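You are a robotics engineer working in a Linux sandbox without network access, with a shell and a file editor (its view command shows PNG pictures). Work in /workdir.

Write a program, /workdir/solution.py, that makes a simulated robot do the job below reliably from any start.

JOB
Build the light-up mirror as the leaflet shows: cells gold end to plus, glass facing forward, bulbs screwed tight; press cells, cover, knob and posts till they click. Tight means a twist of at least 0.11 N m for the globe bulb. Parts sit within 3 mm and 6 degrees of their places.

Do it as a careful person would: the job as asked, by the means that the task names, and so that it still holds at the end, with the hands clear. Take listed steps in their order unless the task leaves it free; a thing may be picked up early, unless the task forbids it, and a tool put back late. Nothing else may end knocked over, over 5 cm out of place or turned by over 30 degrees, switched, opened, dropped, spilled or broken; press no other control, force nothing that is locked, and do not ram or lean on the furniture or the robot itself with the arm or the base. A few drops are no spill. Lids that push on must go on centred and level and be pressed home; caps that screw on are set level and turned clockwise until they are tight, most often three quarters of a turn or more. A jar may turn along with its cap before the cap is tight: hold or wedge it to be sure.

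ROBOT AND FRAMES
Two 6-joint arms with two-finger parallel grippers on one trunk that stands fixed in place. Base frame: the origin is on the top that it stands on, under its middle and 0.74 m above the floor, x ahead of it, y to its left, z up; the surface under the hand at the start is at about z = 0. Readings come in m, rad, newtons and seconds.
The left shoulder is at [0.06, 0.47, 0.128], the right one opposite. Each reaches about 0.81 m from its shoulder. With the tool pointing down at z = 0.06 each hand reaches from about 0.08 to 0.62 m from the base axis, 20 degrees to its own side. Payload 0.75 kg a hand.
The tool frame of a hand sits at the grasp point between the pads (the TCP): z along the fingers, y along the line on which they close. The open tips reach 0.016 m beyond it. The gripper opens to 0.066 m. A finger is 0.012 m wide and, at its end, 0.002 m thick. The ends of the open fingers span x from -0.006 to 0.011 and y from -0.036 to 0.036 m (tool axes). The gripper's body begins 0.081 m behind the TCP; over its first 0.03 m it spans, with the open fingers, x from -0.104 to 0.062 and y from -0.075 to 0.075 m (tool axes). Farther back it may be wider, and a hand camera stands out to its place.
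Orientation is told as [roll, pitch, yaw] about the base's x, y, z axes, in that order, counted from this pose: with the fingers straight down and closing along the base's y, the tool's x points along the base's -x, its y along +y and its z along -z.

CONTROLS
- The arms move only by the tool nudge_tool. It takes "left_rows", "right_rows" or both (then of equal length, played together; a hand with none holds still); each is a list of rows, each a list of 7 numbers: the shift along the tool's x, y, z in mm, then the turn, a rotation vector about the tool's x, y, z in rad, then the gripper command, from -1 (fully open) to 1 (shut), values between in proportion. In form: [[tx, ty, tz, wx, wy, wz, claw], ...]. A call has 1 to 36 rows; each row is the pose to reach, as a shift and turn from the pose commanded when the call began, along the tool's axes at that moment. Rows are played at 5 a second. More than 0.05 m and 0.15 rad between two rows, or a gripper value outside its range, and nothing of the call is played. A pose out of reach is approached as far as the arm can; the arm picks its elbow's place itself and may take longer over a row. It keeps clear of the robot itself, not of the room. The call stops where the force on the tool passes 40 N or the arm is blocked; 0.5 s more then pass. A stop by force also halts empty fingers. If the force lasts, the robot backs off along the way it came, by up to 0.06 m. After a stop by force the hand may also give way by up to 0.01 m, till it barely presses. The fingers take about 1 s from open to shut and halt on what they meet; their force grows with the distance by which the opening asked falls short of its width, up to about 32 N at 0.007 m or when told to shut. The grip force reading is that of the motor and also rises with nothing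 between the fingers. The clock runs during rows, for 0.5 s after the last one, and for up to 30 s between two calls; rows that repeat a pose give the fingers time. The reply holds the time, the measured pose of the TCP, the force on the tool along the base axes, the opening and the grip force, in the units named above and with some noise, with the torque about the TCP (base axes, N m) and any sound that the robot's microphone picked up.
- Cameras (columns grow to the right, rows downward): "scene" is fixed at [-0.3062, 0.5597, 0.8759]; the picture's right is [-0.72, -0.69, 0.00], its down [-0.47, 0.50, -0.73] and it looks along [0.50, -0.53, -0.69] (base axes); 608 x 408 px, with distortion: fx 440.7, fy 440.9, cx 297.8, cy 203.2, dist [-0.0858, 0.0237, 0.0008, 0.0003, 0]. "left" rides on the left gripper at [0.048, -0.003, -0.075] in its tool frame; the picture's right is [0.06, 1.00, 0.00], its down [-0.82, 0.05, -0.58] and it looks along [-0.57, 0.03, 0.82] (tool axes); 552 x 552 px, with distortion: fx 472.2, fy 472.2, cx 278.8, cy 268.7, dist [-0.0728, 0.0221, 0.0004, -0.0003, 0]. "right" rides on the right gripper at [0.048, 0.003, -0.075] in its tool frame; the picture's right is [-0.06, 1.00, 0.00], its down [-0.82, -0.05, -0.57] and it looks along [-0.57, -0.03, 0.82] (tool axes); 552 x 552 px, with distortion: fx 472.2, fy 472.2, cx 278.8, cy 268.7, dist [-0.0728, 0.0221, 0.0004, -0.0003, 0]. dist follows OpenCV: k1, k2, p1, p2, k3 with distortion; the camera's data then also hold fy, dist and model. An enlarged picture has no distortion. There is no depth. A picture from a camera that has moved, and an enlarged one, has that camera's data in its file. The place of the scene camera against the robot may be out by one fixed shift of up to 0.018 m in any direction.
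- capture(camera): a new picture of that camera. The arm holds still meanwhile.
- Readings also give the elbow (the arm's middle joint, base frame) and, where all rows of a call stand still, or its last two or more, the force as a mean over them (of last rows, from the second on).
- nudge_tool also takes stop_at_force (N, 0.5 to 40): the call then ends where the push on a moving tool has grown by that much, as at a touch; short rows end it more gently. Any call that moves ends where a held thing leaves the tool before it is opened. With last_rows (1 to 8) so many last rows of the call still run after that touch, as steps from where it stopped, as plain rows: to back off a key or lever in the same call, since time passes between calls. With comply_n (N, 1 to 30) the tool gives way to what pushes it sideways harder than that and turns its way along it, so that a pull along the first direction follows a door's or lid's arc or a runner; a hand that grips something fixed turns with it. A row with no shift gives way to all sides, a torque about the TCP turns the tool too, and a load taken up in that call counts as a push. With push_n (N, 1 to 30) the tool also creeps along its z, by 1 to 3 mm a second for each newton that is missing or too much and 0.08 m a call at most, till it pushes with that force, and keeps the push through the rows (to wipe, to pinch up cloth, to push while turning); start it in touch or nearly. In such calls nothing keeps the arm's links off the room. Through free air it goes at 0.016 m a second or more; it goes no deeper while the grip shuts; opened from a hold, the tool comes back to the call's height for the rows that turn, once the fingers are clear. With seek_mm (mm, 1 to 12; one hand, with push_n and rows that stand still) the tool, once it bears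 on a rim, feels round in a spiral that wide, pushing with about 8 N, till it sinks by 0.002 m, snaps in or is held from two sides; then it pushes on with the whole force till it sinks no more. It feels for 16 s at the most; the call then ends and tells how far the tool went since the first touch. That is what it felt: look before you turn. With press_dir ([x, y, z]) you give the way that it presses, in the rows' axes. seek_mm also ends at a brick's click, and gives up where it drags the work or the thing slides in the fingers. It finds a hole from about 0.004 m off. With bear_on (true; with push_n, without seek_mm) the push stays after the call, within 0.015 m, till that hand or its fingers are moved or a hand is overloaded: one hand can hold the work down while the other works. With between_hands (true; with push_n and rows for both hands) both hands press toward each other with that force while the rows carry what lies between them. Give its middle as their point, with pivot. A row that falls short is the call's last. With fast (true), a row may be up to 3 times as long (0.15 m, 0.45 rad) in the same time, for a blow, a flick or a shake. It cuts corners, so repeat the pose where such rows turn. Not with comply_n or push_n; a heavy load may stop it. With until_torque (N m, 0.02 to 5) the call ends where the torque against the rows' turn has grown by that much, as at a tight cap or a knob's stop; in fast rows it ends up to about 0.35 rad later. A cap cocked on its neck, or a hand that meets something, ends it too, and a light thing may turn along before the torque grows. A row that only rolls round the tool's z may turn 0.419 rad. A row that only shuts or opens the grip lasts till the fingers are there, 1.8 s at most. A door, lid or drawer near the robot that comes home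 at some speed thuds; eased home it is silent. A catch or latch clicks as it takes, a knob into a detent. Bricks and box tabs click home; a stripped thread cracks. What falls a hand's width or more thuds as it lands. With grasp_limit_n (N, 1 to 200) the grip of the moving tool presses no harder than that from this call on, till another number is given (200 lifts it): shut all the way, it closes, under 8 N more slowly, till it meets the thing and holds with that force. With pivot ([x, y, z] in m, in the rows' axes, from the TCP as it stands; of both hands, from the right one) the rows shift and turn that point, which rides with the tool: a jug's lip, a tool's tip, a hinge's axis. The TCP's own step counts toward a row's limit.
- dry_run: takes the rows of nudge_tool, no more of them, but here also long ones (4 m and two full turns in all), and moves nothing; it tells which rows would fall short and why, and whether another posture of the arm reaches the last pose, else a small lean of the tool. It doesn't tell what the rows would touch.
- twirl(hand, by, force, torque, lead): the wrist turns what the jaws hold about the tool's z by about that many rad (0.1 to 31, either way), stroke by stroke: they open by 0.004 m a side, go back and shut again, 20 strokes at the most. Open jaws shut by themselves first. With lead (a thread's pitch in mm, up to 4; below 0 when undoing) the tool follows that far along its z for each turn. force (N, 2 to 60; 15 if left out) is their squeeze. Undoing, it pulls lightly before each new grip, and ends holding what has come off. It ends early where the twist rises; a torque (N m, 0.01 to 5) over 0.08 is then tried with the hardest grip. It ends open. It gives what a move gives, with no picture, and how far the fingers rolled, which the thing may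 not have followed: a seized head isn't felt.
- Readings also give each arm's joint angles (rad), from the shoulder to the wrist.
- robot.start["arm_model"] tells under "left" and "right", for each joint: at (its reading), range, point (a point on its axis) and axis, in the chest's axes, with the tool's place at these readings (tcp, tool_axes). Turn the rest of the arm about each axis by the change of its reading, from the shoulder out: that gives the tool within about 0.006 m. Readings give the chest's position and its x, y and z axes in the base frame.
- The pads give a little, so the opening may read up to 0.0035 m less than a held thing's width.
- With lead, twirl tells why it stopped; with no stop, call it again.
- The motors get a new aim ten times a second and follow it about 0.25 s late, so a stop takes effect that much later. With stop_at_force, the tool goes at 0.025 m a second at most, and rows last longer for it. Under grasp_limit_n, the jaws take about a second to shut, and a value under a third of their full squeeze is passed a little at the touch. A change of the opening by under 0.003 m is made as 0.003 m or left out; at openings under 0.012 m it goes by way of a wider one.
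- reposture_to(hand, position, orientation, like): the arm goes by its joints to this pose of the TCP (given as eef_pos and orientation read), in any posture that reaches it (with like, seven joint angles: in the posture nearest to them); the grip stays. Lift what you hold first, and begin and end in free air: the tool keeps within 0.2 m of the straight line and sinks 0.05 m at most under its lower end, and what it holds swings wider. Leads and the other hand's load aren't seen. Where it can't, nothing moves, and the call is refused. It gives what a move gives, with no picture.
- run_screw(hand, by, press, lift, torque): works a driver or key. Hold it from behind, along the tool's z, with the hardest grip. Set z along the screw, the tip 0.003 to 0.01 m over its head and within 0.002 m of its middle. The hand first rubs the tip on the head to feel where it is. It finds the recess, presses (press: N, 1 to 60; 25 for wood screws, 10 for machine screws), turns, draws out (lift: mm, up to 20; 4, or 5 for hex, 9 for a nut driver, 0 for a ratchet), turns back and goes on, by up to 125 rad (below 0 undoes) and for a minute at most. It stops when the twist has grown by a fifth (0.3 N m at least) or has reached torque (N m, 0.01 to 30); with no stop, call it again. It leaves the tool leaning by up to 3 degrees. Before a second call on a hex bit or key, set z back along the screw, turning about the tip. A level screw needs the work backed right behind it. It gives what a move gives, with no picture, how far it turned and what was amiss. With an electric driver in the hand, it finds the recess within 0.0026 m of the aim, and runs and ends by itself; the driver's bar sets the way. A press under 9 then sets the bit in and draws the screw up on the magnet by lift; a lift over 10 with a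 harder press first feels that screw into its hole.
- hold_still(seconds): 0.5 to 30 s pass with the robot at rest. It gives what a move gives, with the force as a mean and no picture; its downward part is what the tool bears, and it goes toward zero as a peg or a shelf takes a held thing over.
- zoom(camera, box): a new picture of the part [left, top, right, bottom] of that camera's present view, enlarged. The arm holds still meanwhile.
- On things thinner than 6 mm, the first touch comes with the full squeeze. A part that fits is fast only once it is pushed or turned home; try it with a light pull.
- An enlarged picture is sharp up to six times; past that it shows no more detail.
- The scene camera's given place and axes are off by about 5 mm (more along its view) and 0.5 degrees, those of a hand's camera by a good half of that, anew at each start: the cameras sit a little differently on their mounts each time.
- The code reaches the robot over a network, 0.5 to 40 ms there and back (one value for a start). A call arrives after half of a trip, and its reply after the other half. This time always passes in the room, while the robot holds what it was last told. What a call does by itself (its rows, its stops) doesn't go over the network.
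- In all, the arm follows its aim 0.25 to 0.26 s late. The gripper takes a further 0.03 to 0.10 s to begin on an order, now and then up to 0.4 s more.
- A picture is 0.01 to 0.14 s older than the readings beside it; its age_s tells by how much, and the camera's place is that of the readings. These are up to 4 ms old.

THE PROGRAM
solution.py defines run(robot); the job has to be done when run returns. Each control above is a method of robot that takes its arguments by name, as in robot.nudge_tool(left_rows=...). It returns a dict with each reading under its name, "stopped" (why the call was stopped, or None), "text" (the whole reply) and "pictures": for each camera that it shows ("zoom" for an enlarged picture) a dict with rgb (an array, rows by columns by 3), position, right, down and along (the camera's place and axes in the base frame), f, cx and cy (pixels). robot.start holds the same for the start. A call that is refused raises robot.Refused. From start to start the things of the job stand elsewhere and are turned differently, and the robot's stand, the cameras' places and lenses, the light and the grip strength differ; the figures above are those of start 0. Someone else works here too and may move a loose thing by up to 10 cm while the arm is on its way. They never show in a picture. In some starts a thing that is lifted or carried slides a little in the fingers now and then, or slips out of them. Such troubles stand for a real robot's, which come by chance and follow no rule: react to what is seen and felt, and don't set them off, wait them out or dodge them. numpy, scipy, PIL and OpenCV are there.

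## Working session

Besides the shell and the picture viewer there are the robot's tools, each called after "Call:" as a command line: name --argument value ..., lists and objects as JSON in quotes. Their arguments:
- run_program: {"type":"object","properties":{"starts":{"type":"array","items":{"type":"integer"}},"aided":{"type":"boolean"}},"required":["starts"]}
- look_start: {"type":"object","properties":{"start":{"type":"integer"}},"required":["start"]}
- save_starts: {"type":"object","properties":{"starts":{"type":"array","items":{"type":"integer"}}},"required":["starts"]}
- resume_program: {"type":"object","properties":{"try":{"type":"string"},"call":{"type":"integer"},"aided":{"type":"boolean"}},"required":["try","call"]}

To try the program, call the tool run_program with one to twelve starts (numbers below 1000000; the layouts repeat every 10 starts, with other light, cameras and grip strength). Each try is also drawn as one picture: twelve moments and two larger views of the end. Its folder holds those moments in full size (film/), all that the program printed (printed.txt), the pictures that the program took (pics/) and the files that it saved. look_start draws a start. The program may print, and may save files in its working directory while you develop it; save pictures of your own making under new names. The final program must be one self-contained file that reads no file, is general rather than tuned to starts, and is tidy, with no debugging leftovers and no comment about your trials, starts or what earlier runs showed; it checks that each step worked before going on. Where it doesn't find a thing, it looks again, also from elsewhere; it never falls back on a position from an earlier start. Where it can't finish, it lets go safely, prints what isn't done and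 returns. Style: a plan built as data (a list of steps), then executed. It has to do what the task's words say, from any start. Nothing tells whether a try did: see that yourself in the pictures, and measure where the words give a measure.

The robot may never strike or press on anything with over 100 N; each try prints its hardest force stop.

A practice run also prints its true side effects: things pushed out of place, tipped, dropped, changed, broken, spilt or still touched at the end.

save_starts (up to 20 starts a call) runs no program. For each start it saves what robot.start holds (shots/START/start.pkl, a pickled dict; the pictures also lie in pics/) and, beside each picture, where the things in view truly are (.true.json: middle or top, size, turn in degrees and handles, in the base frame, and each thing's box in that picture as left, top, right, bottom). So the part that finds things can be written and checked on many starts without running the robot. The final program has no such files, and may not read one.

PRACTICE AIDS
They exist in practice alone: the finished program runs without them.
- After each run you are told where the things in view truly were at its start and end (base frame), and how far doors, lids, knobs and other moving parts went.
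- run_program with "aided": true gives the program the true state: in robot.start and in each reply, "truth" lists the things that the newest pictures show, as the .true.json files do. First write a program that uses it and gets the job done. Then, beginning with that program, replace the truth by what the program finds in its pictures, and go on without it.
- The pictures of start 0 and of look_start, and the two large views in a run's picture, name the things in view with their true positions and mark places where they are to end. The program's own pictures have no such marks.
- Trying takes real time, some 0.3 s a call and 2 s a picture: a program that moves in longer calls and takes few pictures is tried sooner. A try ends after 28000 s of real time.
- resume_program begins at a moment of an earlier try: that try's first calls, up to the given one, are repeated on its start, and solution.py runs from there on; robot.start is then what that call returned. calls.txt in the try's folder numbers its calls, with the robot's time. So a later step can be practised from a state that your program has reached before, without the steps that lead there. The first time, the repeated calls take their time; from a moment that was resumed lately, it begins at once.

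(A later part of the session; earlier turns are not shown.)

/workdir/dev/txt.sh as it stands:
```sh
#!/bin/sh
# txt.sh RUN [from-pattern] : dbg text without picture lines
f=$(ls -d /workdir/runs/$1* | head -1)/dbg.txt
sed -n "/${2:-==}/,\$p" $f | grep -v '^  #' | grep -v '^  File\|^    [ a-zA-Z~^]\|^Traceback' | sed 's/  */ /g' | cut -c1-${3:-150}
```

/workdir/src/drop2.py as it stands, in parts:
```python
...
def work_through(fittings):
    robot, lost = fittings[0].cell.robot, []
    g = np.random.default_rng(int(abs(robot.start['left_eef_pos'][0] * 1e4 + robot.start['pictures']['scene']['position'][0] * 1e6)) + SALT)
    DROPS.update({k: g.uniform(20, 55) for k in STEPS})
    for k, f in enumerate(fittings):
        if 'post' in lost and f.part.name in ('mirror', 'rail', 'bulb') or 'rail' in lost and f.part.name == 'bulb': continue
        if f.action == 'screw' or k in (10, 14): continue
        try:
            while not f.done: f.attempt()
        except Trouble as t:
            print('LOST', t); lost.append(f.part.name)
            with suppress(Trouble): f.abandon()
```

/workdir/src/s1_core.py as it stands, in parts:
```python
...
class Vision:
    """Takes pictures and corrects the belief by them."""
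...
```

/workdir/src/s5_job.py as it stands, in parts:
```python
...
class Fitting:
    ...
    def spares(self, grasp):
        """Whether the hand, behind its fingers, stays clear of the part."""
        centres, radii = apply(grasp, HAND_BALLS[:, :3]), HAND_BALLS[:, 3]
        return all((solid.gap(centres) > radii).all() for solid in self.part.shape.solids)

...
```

```bash
cd /workdir; sh dev/txt.sh 035_start70 | head -40
```

```text
== 7 rail set call 516 None
grasp left 1/0 1.97 50 [ 0. 47.5 22. 127.3 127.3 0. ] [ 45. 0. 150.2 0. 0. 0. ]
 steady [ 0.3 -1.34 0.56] [ 1.2 1.98 -4.17 -1.69 -0.6 2.02]
 steady [ 0.84 -1.05 0.18] [-2.59 1.1 -1.91 0.61 -2.94 -2.8 ]
 steady [ 0.74 -0.46 0.28] [-4.59 2.15 -3.36 3.59 2.33 -7.44]
fetch miss [ 0.59 -0.7 -0.16]
at grasp [-0.11 0.42 0.16]
held 31.8 [ 0.3 -0. -1.6 0.3 -0.5 0.3]
held 31.8 [ 0.4 0.1 -1.4 0.4 -0.8 0.3]
held 31.8 [ 0.6 -0.1 -1.5 0.3 -0.9 0.4]
held 31.8 [ 0.3 -0. -1.4 0.4 -0.7 0.3]
 steady [ 1.51 1.18 -1.8 0.57 1.18 -1.84] [-0.61 -4.27 12.55 -4.04 -9.81 4.3 ]
 steady [-0.08 -0.31 -0.29 -0.58 -0.31 -0.03] [-0.69 2.86 -4.08 3.85 4.14 1.65]
hover [-0.38 0.11 14.63 -0.79 0.11 14.24]
 down [-0.54 0.69 8.43 -1.1 0.69 8.03] 0.03 []
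 down [-0.28 0.76 3.26 -0.97 0.76 2.66] 0.62 []
 down [-0.2 0.06 1.87 -0.56 0.06 0.47] 2.3 []
 down [-0.16 -0.45 2. -0.51 -0.45 0.42] 4.14 []
 down [ 0.03 -0.58 2.83 -0.58 -0.59 0.03] 5.95 []
 down [-0.21 -0.68 3.6 -0.47 -0.71 -0.21] 8.01 []
 down [-0.43 -0.75 4.19 -0.32 -0.8 -0.41] 10.27 []
 down [-0.38 -0.84 4.86 -0.31 -0.92 -0.75] 12.63 []
held 31.8 [ 0.3 -0.3 -0.1 -1. -1.3 0.2]
lowered [-0.23 -0.49 1.1 -0.66 -0.49 0.03]
left [-0.5 -0.3 0.5 -0. 0.9 0.3]
PRINT the mirror is built
```

```bash
cd /workdir; cp -r src /tmp/src_v10
sed -i 's/^SALT, STEPS = .*/SALT, STEPS = 11, (1, 3, 5, 6, 7, 8, 12, 16)/; s/g.uniform(20, 55)/g.uniform(20, 62)/' src/drop2.py; sh build.sh src/dbg.py src/drop2.py; python -c "import solution"
```

```text
(no output)
```

Call:
run_program --starts '[86,30,76,77,71,73,68,85]' --aided true

```text
start 86: the program ran to its end; ended at 2177 s after 988 calls; force stops 0; side effects: none; picture: runs/036_start86/film.png
truly, at the start (base frame, m): mirror panel middle [0.147, 0.334, 0.066], turned 20.0 degrees; bulb rail middle [0.189, 0.217, 0.04], turned 20.0 degrees; round magnifier middle [0.168, 0.275, 0.055], turned 20.0 degrees; blue cell middle [0.168, -0.198, 0.031], turned -94.0 degrees; blue cell middle [0.162, -0.284, 0.031], turned -94.0 degrees; battery cover middle [0.093, -0.201, 0.033], turned -94.0 degrees; dimmer knob middle [0.087, -0.29, 0.031], turned -94.0 degrees; grooved post middle [0.088, 0.247, 0.084], turned -70.0 degrees; grooved post middle [0.248, 0.304, 0.084], turned -70.0 degrees; globe bulb middle [0.226, -0.205, 0.035], turned -94.0 degrees; globe bulb middle [0.221, -0.285, 0.035], turned -94.0 degrees; globe bulb middle [0.286, -0.209, 0.035], turned -94.0 degrees; globe bulb middle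 [0.28, -0.289, 0.035], turned -94.0 degrees; frame holder middle [0.168, 0.275, 0.012], turned -70.0 degrees; bulb holder middle [0.179, -0.242, 0.014], turned -94.0 degrees
truly, at the end (base frame, m): mirror panel middle [0.221, -0.001, 0.09], turned -90.0 degrees; bulb rail middle [0.221, -0.001, 0.166], turned -90.0 degrees; round magnifier middle [0.146, -0.093, 0.055], turned -90.0 degrees; battery cover middle [0.15, 0.061, 0.035], turned -90.0 degrees; dimmer knob middle [0.146, -0.031, 0.039], turned -4.0 degrees; grooved post middle [0.22, 0.099, 0.084], turned -90.0 degrees; grooved post middle [0.221, -0.101, 0.084], turned -89.0 degrees; globe bulb middle [0.22, 0.092, 0.202], turned -84.0 degrees; globe bulb middle [0.214, -0.29, 0.035], turned -94.0 degrees; globe bulb middle [0.221, -0.032, 0.202], turned -86.0 degrees; globe bulb middle [0.274, -0.295, 0.035], turned -94.0 degrees; frame holder middle [0.168, 0.276, 0.012], turned -70.0 degrees; bulb holder middle [0.172, -0.247, 0.014], turned -95.0 degrees
DROP 1 cell 52
cell: the right arm was stopped
DROP 3 knob 37
knob: the right arm was stopped
DROP 5 post 46
post: the left arm was stopped
DROP 6 mirror 24
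mirror: the left arm was stopped
DROP 7 rail 26
rail: the left arm was stopped
DROP 8 bulb 52
bulb: the right arm was stopped
DROP 12 bulb 24
bulb: the right arm was stopped
DROP 16 magnifier 34
magnifier: the left arm was stopped
not done: screw bulb, set bulb, screw bulb, screw bulb, set bulb, screw bulb
real 4171 pics 241

start 30: the program ran to its end; ended at 2142 s after 975 calls; force stops 0; side effects: none; picture: runs/036_start30/film.png
truly, at the start (base frame, m): mirror panel middle [0.176, 0.325, 0.066], turned -6.0 degrees; bulb rail middle [0.163, 0.202, 0.04], turned -6.0 degrees; round magnifier middle [0.17, 0.264, 0.055], turned -6.0 degrees; blue cell middle [0.153, -0.197, 0.031], turned -90.0 degrees; blue cell middle [0.153, -0.283, 0.031], turned -90.0 degrees; battery cover middle [0.079, -0.205, 0.033], turned -90.0 degrees; dimmer knob middle [0.079, -0.295, 0.031], turned -90.0 degrees; grooved post middle [0.085, 0.272, 0.084], turned -96.0 degrees; grooved post middle [0.254, 0.255, 0.084], turned -96.0 degrees; globe bulb middle [0.212, -0.2, 0.035], turned -90.0 degrees; globe bulb middle [0.212, -0.28, 0.035], turned -90.0 degrees; globe bulb middle [0.272, -0.2, 0.035], turned -90.0 degrees; globe bulb middle [0.272, -0.28, 0.035], turned -90.0 degrees; bulb holder middle [0.167, -0.24, 0.014], turned -90.0 degrees; frame holder middle [0.17, 0.264, 0.012], turned -96.0 degrees
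truly, at the end (base frame, m): mirror panel middle [0.221, -0.001, 0.09], turned -90.0 degrees; bulb rail middle [0.221, 0.0, 0.166], turned -90.0 degrees; round magnifier middle [0.146, -0.092, 0.055], turned -90.0 degrees; battery cover middle [0.151, 0.062, 0.035], turned -90.0 degrees; dimmer knob middle [0.146, -0.03, 0.039], turned 103.0 degrees; grooved post middle [0.221, 0.1, 0.084], turned -90.0 degrees; grooved post middle [0.221, -0.1, 0.084], turned -90.0 degrees; globe bulb middle [0.221, 0.093, 0.202], turned -92.0 degrees; globe bulb middle [0.204, -0.288, 0.035], turned -91.0 degrees; globe bulb middle [0.221, -0.031, 0.202], turned -79.0 degrees; globe bulb middle [0.264, -0.289, 0.035], turned -91.0 degrees; frame holder middle [0.17, 0.264, 0.012], turned -96.0 degrees; bulb holder middle [0.16, -0.247, 0.014], turned -91.0 degrees; mirror leaflet middle [0.434, 0.016, 0.133], turned -93.0 degrees
DROP 1 cell 26
cell: the right arm was stopped
DROP 3 knob 49
knob: the right arm was stopped
DROP 5 post 43
post: the left arm was stopped
DROP 6 mirror 24
mirror: the left arm was stopped
DROP 7 rail 43
rail: the left arm was stopped
DROP 8 bulb 27
bulb: the right arm was stopped
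DROP 12 bulb 31
bulb: the right arm was stopped
DROP 16 magnifier 28
magnifier: the left arm was stopped
not done: screw bulb, set bulb, screw bulb, screw bulb, set bulb, screw bulb
real 4244 pics 237

start 76: the program ran to its end; ended at 2587 s after 1139 calls; force stops 1, the hardest at 40 N; side effects: none; picture: runs/036_start76/film.png
truly, at the start (base frame, m): mirror panel middle [0.147, 0.334, 0.066], turned 20.0 degrees; bulb rail middle [0.189, 0.217, 0.04], turned 20.0 degrees; round magnifier middle [0.168, 0.275, 0.055], turned 20.0 degrees; blue cell middle [0.168, -0.198, 0.031], turned -94.0 degrees; blue cell middle [0.162, -0.284, 0.031], turned -94.0 degrees; battery cover middle [0.093, -0.201, 0.033], turned -94.0 degrees; grooved post middle [0.088, 0.247, 0.084], turned -70.0 degrees; grooved post middle [0.248, 0.304, 0.084], turned -70.0 degrees; globe bulb middle [0.226, -0.205, 0.035], turned -94.0 degrees; globe bulb middle [0.221, -0.285, 0.035], turned -94.0 degrees; globe bulb middle [0.286, -0.209, 0.035], turned -94.0 degrees; globe bulb middle [0.28, -0.289, 0.035], turned -94.0 degrees; frame holder middle [0.168, 0.275, 0.012], turned -70.0 degrees; bulb holder middle [0.179, -0.242, 0.014], turned -94.0 degrees
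truly, at the end (base frame, m): mirror panel middle [0.222, -0.002, 0.09], turned -90.0 degrees; bulb rail middle [0.222, -0.002, 0.166], turned 90.0 degrees; round magnifier middle [0.146, -0.093, 0.055], turned -90.0 degrees; battery cover middle [0.152, 0.061, 0.035], turned -90.0 degrees; dimmer knob middle [0.147, -0.031, 0.039], turned 127.0 degrees; grooved post middle [0.222, 0.099, 0.084], turned -90.0 degrees; grooved post middle [0.221, -0.101, 0.084], turned 89.0 degrees; globe bulb middle [0.222, 0.091, 0.202], turned -79.0 degrees; globe bulb middle [0.216, -0.289, 0.035], turned -94.0 degrees; globe bulb middle [0.222, -0.033, 0.202], turned -79.0 degrees; globe bulb middle [0.275, -0.294, 0.035], turned -94.0 degrees; frame holder middle [0.167, 0.277, 0.012], turned -70.0 degrees; bulb holder middle [0.174, -0.246, 0.014], turned -95.0 degrees
DROP 1 cell 22
cell: the right arm was stopped
DROP 3 knob 58
knob: the right arm was stopped
post: the left arm was stopped
post: it did not stay in its seat
DROP 5 post 40
post: the left arm was stopped
DROP 6 mirror 61
mirror: the left arm was stopped
DROP 7 rail 47
rail: the left arm was stopped
DROP 8 bulb 36
bulb: the right arm was stopped
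DROP 12 bulb 31
bulb: the right arm was stopped
DROP 16 magnifier 34
magnifier: the left arm was stopped
not done: screw bulb, set bulb, screw bulb, screw bulb, set bulb, screw bulb
real 4983 pics 283

start 77: the program ran to its end; ended at 2863 s after 1143 calls; force stops 0; side effects: none; picture: runs/036_start77/film.png
truly, at the start (base frame, m): mirror panel middle [0.17, 0.326, 0.066], turned 4.0 degrees; bulb rail middle [0.18, 0.202, 0.04], turned 4.0 degrees; round magnifier middle [0.175, 0.264, 0.055], turned 4.0 degrees; blue cell middle [0.165, -0.209, 0.031], turned -96.0 degrees; blue cell middle [0.156, -0.295, 0.031], turned -96.0 degrees; battery cover middle [0.09, -0.21, 0.033], turned -96.0 degrees; dimmer knob middle [0.081, -0.299, 0.031], turned -96.0 degrees; grooved post middle [0.09, 0.257, 0.084], turned -86.0 degrees; grooved post middle [0.26, 0.27, 0.084], turned -86.0 degrees; globe bulb middle [0.223, -0.218, 0.035], turned -96.0 degrees; globe bulb middle [0.215, -0.298, 0.035], turned -96.0 degrees; globe bulb middle [0.283, -0.225, 0.035], turned -96.0 degrees; globe bulb middle [0.274, -0.304, 0.035], turned -96.0 degrees; bulb holder middle [0.174, -0.254, 0.014], turned -96.0 degrees; frame holder middle [0.175, 0.264, 0.012], turned -86.0 degrees; mirror leaflet middle [0.443, 0.014, 0.133], turned -88.0 degrees
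truly, at the end (base frame, m): mirror panel middle [0.22, -0.002, 0.09], turned -90.0 degrees; bulb rail middle [0.219, -0.002, 0.166], turned 90.0 degrees; round magnifier middle [0.193, -0.151, 0.031], turned -152.0 degrees; battery cover middle [0.149, 0.06, 0.035], turned -90.0 degrees; dimmer knob middle [0.145, -0.032, 0.039], turned -90.0 degrees; grooved post middle [0.219, 0.099, 0.084], turned -89.0 degrees; grooved post middle [0.221, -0.101, 0.084], turned -90.0 degrees; globe bulb middle [0.218, 0.091, 0.202], turned -88.0 degrees; globe bulb middle [0.211, -0.302, 0.035], turned -96.0 degrees; globe bulb middle [0.219, -0.033, 0.202], turned -86.0 degrees; globe bulb middle [0.271, -0.309, 0.035], turned -96.0 degrees; frame holder middle [0.174, 0.265, 0.012], turned -86.0 degrees; bulb holder middle [0.17, -0.258, 0.014], turned -96.0 degrees; mirror leaflet middle [0.443, 0.014, 0.133], turned -88.0 degrees
DROP 1 cell 37
cell: the right arm was stopped
DROP 3 knob 26
knob: the right arm was stopped
DROP 5 post 50
post: the left arm was stopped
DROP 6 mirror 35
mirror: the left arm was stopped
DROP 7 rail 26
rail: the left arm was stopped
DROP 8 bulb 28
bulb: the right arm was stopped
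DROP 12 bulb 23
bulb: the right arm was stopped
DROP 16 magnifier 43
magnifier: the left arm was stopped
magnifier: the left arm was stopped
magnifier: it did not stay in its seat
magnifier: no grasp is within reach
magnifier: no grasp is within reach
LOST the magnifier cannot be fitted
not done: screw bulb, set bulb, screw bulb, screw bulb, set bulb, screw bulb, set magnifier
real 5256 pics 288

start 71: the program ran to its end; ended at 2310 s after 1011 calls; force stops 0; side effects: none; picture: runs/036_start71/film.png
truly, at the start (base frame, m): mirror panel middle [0.161, 0.341, 0.066], turned 13.0 degrees; bulb rail middle [0.189, 0.22, 0.04], turned 13.0 degrees; round magnifier middle [0.175, 0.28, 0.055], turned 13.0 degrees; blue cell middle [0.158, -0.219, 0.031], turned -92.0 degrees; blue cell middle [0.154, -0.305, 0.031], turned -92.0 degrees; battery cover middle [0.083, -0.223, 0.033], turned -92.0 degrees; dimmer knob middle [0.079, -0.313, 0.031], turned -92.0 degrees; grooved post middle [0.092, 0.261, 0.084], turned -77.0 degrees; grooved post middle [0.258, 0.299, 0.084], turned -77.0 degrees; globe bulb middle [0.216, -0.224, 0.035], turned -92.0 degrees; globe bulb middle [0.213, -0.304, 0.035], turned -92.0 degrees; globe bulb middle [0.276, -0.227, 0.035], turned -92.0 degrees; globe bulb middle [0.273, -0.307, 0.035], turned -92.0 degrees; frame holder middle [0.175, 0.28, 0.012], turned -77.0 degrees; bulb holder middle [0.169, -0.262, 0.014], turned -92.0 degrees
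truly, at the end (base frame, m): mirror panel middle [0.22, -0.001, 0.09], turned -90.0 degrees; bulb rail middle [0.221, 0.0, 0.166], turned -90.0 degrees; round magnifier middle [0.145, -0.092, 0.055], turned -90.0 degrees; battery cover middle [0.15, 0.062, 0.035], turned -90.0 degrees; dimmer knob middle [0.146, -0.03, 0.039], turned -28.0 degrees; grooved post middle [0.22, 0.1, 0.084], turned -90.0 degrees; grooved post middle [0.221, -0.1, 0.084], turned -90.0 degrees; globe bulb middle [0.107, 0.138, 0.013], turned -72.0 degrees; globe bulb middle [0.211, -0.307, 0.035], turned -93.0 degrees; globe bulb middle [0.221, -0.031, 0.202], turned -86.0 degrees; globe bulb middle [0.271, -0.309, 0.035], turned -93.0 degrees; frame holder middle [0.174, 0.279, 0.012], turned -77.0 degrees; bulb holder middle [0.168, -0.265, 0.014], turned -93.0 degrees
DROP 1 cell 45
cell: the right arm was stopped
DROP 3 knob 38
knob: the right arm was stopped
DROP 5 post 45
post: the left arm was stopped
DROP 6 mirror 53
mirror: the left arm was stopped
DROP 7 rail 23
rail: the left arm was stopped
DROP 8 bulb 58
bulb: the right arm was stopped
DROP 12 bulb 28
bulb: the right arm was stopped
DROP 16 magnifier 57
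magnifier: the left arm was stopped
not done: screw bulb, set bulb, screw bulb, screw bulb, set bulb, screw bulb
real 4273 pics 249

start 73: the program ran to its end; ended at 2480 s after 1037 calls; force stops 0; side effects: none; picture: runs/036_start73/film.png
truly, at the start (base frame, m): mirror panel middle [0.147, 0.311, 0.066], turned 2.0 degrees; bulb rail middle [0.15, 0.187, 0.04], turned 2.0 degrees; round magnifier middle [0.149, 0.249, 0.055], turned 2.0 degrees; blue cell middle [0.163, -0.211, 0.031], turned -96.0 degrees; blue cell middle [0.154, -0.297, 0.031], turned -96.0 degrees; battery cover middle [0.088, -0.212, 0.033], turned -96.0 degrees; dimmer knob middle [0.079, -0.301, 0.031], turned -96.0 degrees; grooved post middle [0.064, 0.246, 0.084], turned -88.0 degrees; grooved post middle [0.234, 0.251, 0.084], turned -88.0 degrees; globe bulb middle [0.221, -0.22, 0.035], turned -96.0 degrees; globe bulb middle [0.212, -0.3, 0.035], turned -96.0 degrees; globe bulb middle [0.28, -0.226, 0.035], turned -96.0 degrees; globe bulb middle [0.272, -0.306, 0.035], turned -96.0 degrees; mirror leaflet middle [0.442, -0.003, 0.133], turned -90.0 degrees; mirror plinth middle [0.176, 0.0, 0.021], turned -90.0 degrees; bulb holder middle [0.172, -0.255, 0.014], turned -96.0 degrees
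truly, at the end (base frame, m): mirror panel middle [0.22, -0.001, 0.09], turned -90.0 degrees; bulb rail middle [0.221, -0.001, 0.166], turned 90.0 degrees; round magnifier middle [0.146, -0.093, 0.055], turned -90.0 degrees; battery cover middle [0.151, 0.061, 0.035], turned -90.0 degrees; dimmer knob middle [0.146, -0.031, 0.039], turned -155.0 degrees; grooved post middle [0.22, 0.099, 0.084], turned -90.0 degrees; grooved post middle [0.221, -0.101, 0.084], turned -90.0 degrees; globe bulb middle [0.221, 0.092, 0.202], turned -91.0 degrees; globe bulb middle [0.21, -0.303, 0.035], turned -96.0 degrees; globe bulb middle [0.221, -0.032, 0.202], turned -50.0 degrees; globe bulb middle [0.269, -0.309, 0.035], turned -96.0 degrees; bulb holder middle [0.169, -0.258, 0.014], turned -96.0 degrees; frame holder middle [0.149, 0.254, 0.012], turned -88.0 degrees
DROP 1 cell 56
cell: the right arm was stopped
knob: it is not where it was
DROP 3 knob 20
knob: the right arm was stopped
DROP 5 post 38
post: the left arm was stopped
DROP 6 mirror 28
mirror: the left arm was stopped
DROP 7 rail 38
rail: the left arm was stopped
DROP 8 bulb 20
bulb: the right arm was stopped
DROP 12 bulb 55
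bulb: the right arm was stopped
DROP 16 magnifier 57
magnifier: the left arm was stopped
not done: screw bulb, set bulb, screw bulb, screw bulb, set bulb, screw bulb
real 4661 pics 255

start 68: the program ran to its end; ended at 2264 s after 1032 calls; force stops 0; side effects: none; picture: runs/036_start68/film.png
truly, at the start (base frame, m): mirror panel middle [0.183, 0.333, 0.066], turned -2.0 degrees; bulb rail middle [0.178, 0.209, 0.04], turned -2.0 degrees; round magnifier middle [0.18, 0.271, 0.055], turned -2.0 degrees; blue cell middle [0.163, -0.231, 0.031], turned -89.0 degrees; blue cell middle [0.165, -0.317, 0.031], turned -89.0 degrees; battery cover middle [0.089, -0.24, 0.033], turned -89.0 degrees; dimmer knob middle [0.091, -0.33, 0.031], turned -89.0 degrees; grooved post middle [0.096, 0.274, 0.084], turned -92.0 degrees; grooved post middle [0.265, 0.268, 0.084], turned -92.0 degrees; globe bulb middle [0.222, -0.232, 0.035], turned -89.0 degrees; globe bulb middle [0.224, -0.312, 0.035], turned -89.0 degrees; globe bulb middle [0.282, -0.231, 0.035], turned -89.0 degrees; globe bulb middle [0.284, -0.311, 0.035], turned -89.0 degrees; bulb holder middle [0.178, -0.273, 0.014], turned -89.0 degrees; frame holder middle [0.18, 0.271, 0.012], turned -92.0 degrees; mirror leaflet middle [0.436, 0.007, 0.133], turned -91.0 degrees
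truly, at the end (base frame, m): mirror panel middle [0.22, -0.001, 0.09], turned -90.0 degrees; bulb rail middle [0.22, 0.0, 0.166], turned -90.0 degrees; round magnifier middle [0.146, -0.093, 0.055], turned -90.0 degrees; battery cover middle [0.15, 0.061, 0.035], turned -90.0 degrees; dimmer knob middle [0.146, -0.031, 0.039], turned -48.0 degrees; grooved post middle [0.22, 0.1, 0.084], turned -90.0 degrees; grooved post middle [0.221, -0.1, 0.084], turned -90.0 degrees; globe bulb middle [0.22, 0.093, 0.202], turned -94.0 degrees; globe bulb middle [0.22, -0.316, 0.035], turned -89.0 degrees; globe bulb middle [0.22, -0.031, 0.202], turned -79.0 degrees; globe bulb middle [0.28, -0.316, 0.035], turned -89.0 degrees; bulb holder middle [0.174, -0.277, 0.014], turned -90.0 degrees; frame holder middle [0.18, 0.272, 0.012], turned -92.0 degrees; mirror leaflet middle [0.436, 0.007, 0.133], turned -91.0 degrees
DROP 1 cell 25
cell: the right arm was stopped
DROP 3 knob 52
knob: the right arm was stopped
knob: the right arm was stopped
DROP 5 post 42
post: the left arm was stopped
DROP 6 mirror 40
mirror: the left arm was stopped
DROP 7 rail 32
rail: the left arm was stopped
DROP 8 bulb 39
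bulb: the right arm was stopped
DROP 12 bulb 52
bulb: the right arm was stopped
DROP 16 magnifier 32
magnifier: the left arm was stopped
not done: screw bulb, set bulb, screw bulb, screw bulb, set bulb, screw bulb
real 4290 pics 260

start 85: the program ran to its end; ended at 3590 s after 1442 calls; force stops 0; side effects: none; picture: runs/036_start85/film.png
truly, at the start (base frame, m): mirror panel middle [0.155, 0.338, 0.066], turned 16.0 degrees; bulb rail middle [0.189, 0.219, 0.04], turned 16.0 degrees; round magnifier middle [0.172, 0.278, 0.055], turned 16.0 degrees; blue cell middle [0.16, -0.224, 0.031], turned -86.0 degrees; blue cell middle [0.167, -0.31, 0.031], turned -86.0 degrees; battery cover middle [0.086, -0.238, 0.033], turned -86.0 degrees; dimmer knob middle [0.093, -0.327, 0.031], turned -86.0 degrees; grooved post middle [0.09, 0.255, 0.084], turned -74.0 degrees; grooved post middle [0.254, 0.302, 0.084], turned -74.0 degrees; globe bulb middle [0.219, -0.222, 0.035], turned -86.0 degrees; globe bulb middle [0.225, -0.302, 0.035], turned -86.0 degrees; globe bulb middle [0.278, -0.218, 0.035], turned -86.0 degrees; globe bulb middle [0.285, -0.298, 0.035], turned -86.0 degrees; bulb holder middle [0.177, -0.266, 0.014], turned -86.0 degrees; frame holder middle [0.172, 0.278, 0.012], turned -74.0 degrees
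truly, at the end (base frame, m): mirror panel middle [0.221, -0.002, 0.09], turned -90.0 degrees; bulb rail middle [0.221, -0.001, 0.166], turned -90.0 degrees; round magnifier middle [0.146, -0.094, 0.055], turned -90.0 degrees; battery cover middle [0.15, 0.06, 0.035], turned -90.0 degrees; dimmer knob middle [0.088, -0.315, 0.031], turned -81.0 degrees; grooved post middle [0.22, 0.099, 0.084], turned -90.0 degrees; grooved post middle [0.221, -0.101, 0.084], turned -90.0 degrees; globe bulb middle [0.199, -0.189, 0.034], turned -143.0 degrees; globe bulb middle [0.217, -0.278, 0.035], turned -81.0 degrees; globe bulb middle [0.221, -0.032, 0.202], turned -86.0 degrees; globe bulb middle [0.276, -0.269, 0.035], turned -81.0 degrees; frame holder middle [0.171, 0.28, 0.012], turned -74.0 degrees; bulb holder middle [0.167, -0.246, 0.014], turned -81.0 degrees
DROP 1 cell 34
cell: the right arm was stopped
DROP 3 knob 53
knob: the right arm was stopped
knob: the right arm was stopped
knob: the right arm was stopped
knob: the right arm was stopped
knob: the right arm was stopped
knob: the right arm was stopped
LOST the knob cannot be fitted
DROP 5 post 30
post: the left arm was stopped
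DROP 6 mirror 34
mirror: the left arm was stopped
DROP 7 rail 21
rail: the left arm was stopped
DROP 8 bulb 27
bulb: the right arm was stopped
bulb: the right arm cannot reach
bulb: it is not where it was
bulb: the fingers did not get round it
bulb: the fingers did not get round it
LOST the bulb cannot be fitted
DROP 12 bulb 24
bulb: the right arm was stopped
DROP 16 magnifier 25
magnifier: the left arm was stopped
not done: press knob, set bulb, screw bulb, set bulb, screw bulb, screw bulb, set bulb, screw bulb
real 5904 pics 378
```

```bash
cd /workdir; ls; ls runs | tail -20; diff -r src /tmp/src_v10 && echo same
```

```text
build.sh
dev
m1.png
m2.png
pics
runs
shots
solution.py
src
src_v1
start0
034_start83
034_start84
034_start85
034_start86
034_start87
034_start88
034_start89
034_start90
034_start91
034_start92
034_start93
035_start70
036_start30
036_start68
036_start71
036_start73
036_start76
036_start77
036_start85
036_start86
diff -r src/drop2.py /tmp/src_v10/drop2.py
6c6
< SALT, STEPS = 11, (1, 3, 5, 6, 7, 8, 12, 16)
---
> SALT, STEPS = 3, (2, 4, 5, 6, 7, 8, 12, 16)
28c28
<     DROPS.update({k: g.uniform(20, 62) for k in STEPS})
---
>     DROPS.update({k: g.uniform(20, 55) for k in STEPS})
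```

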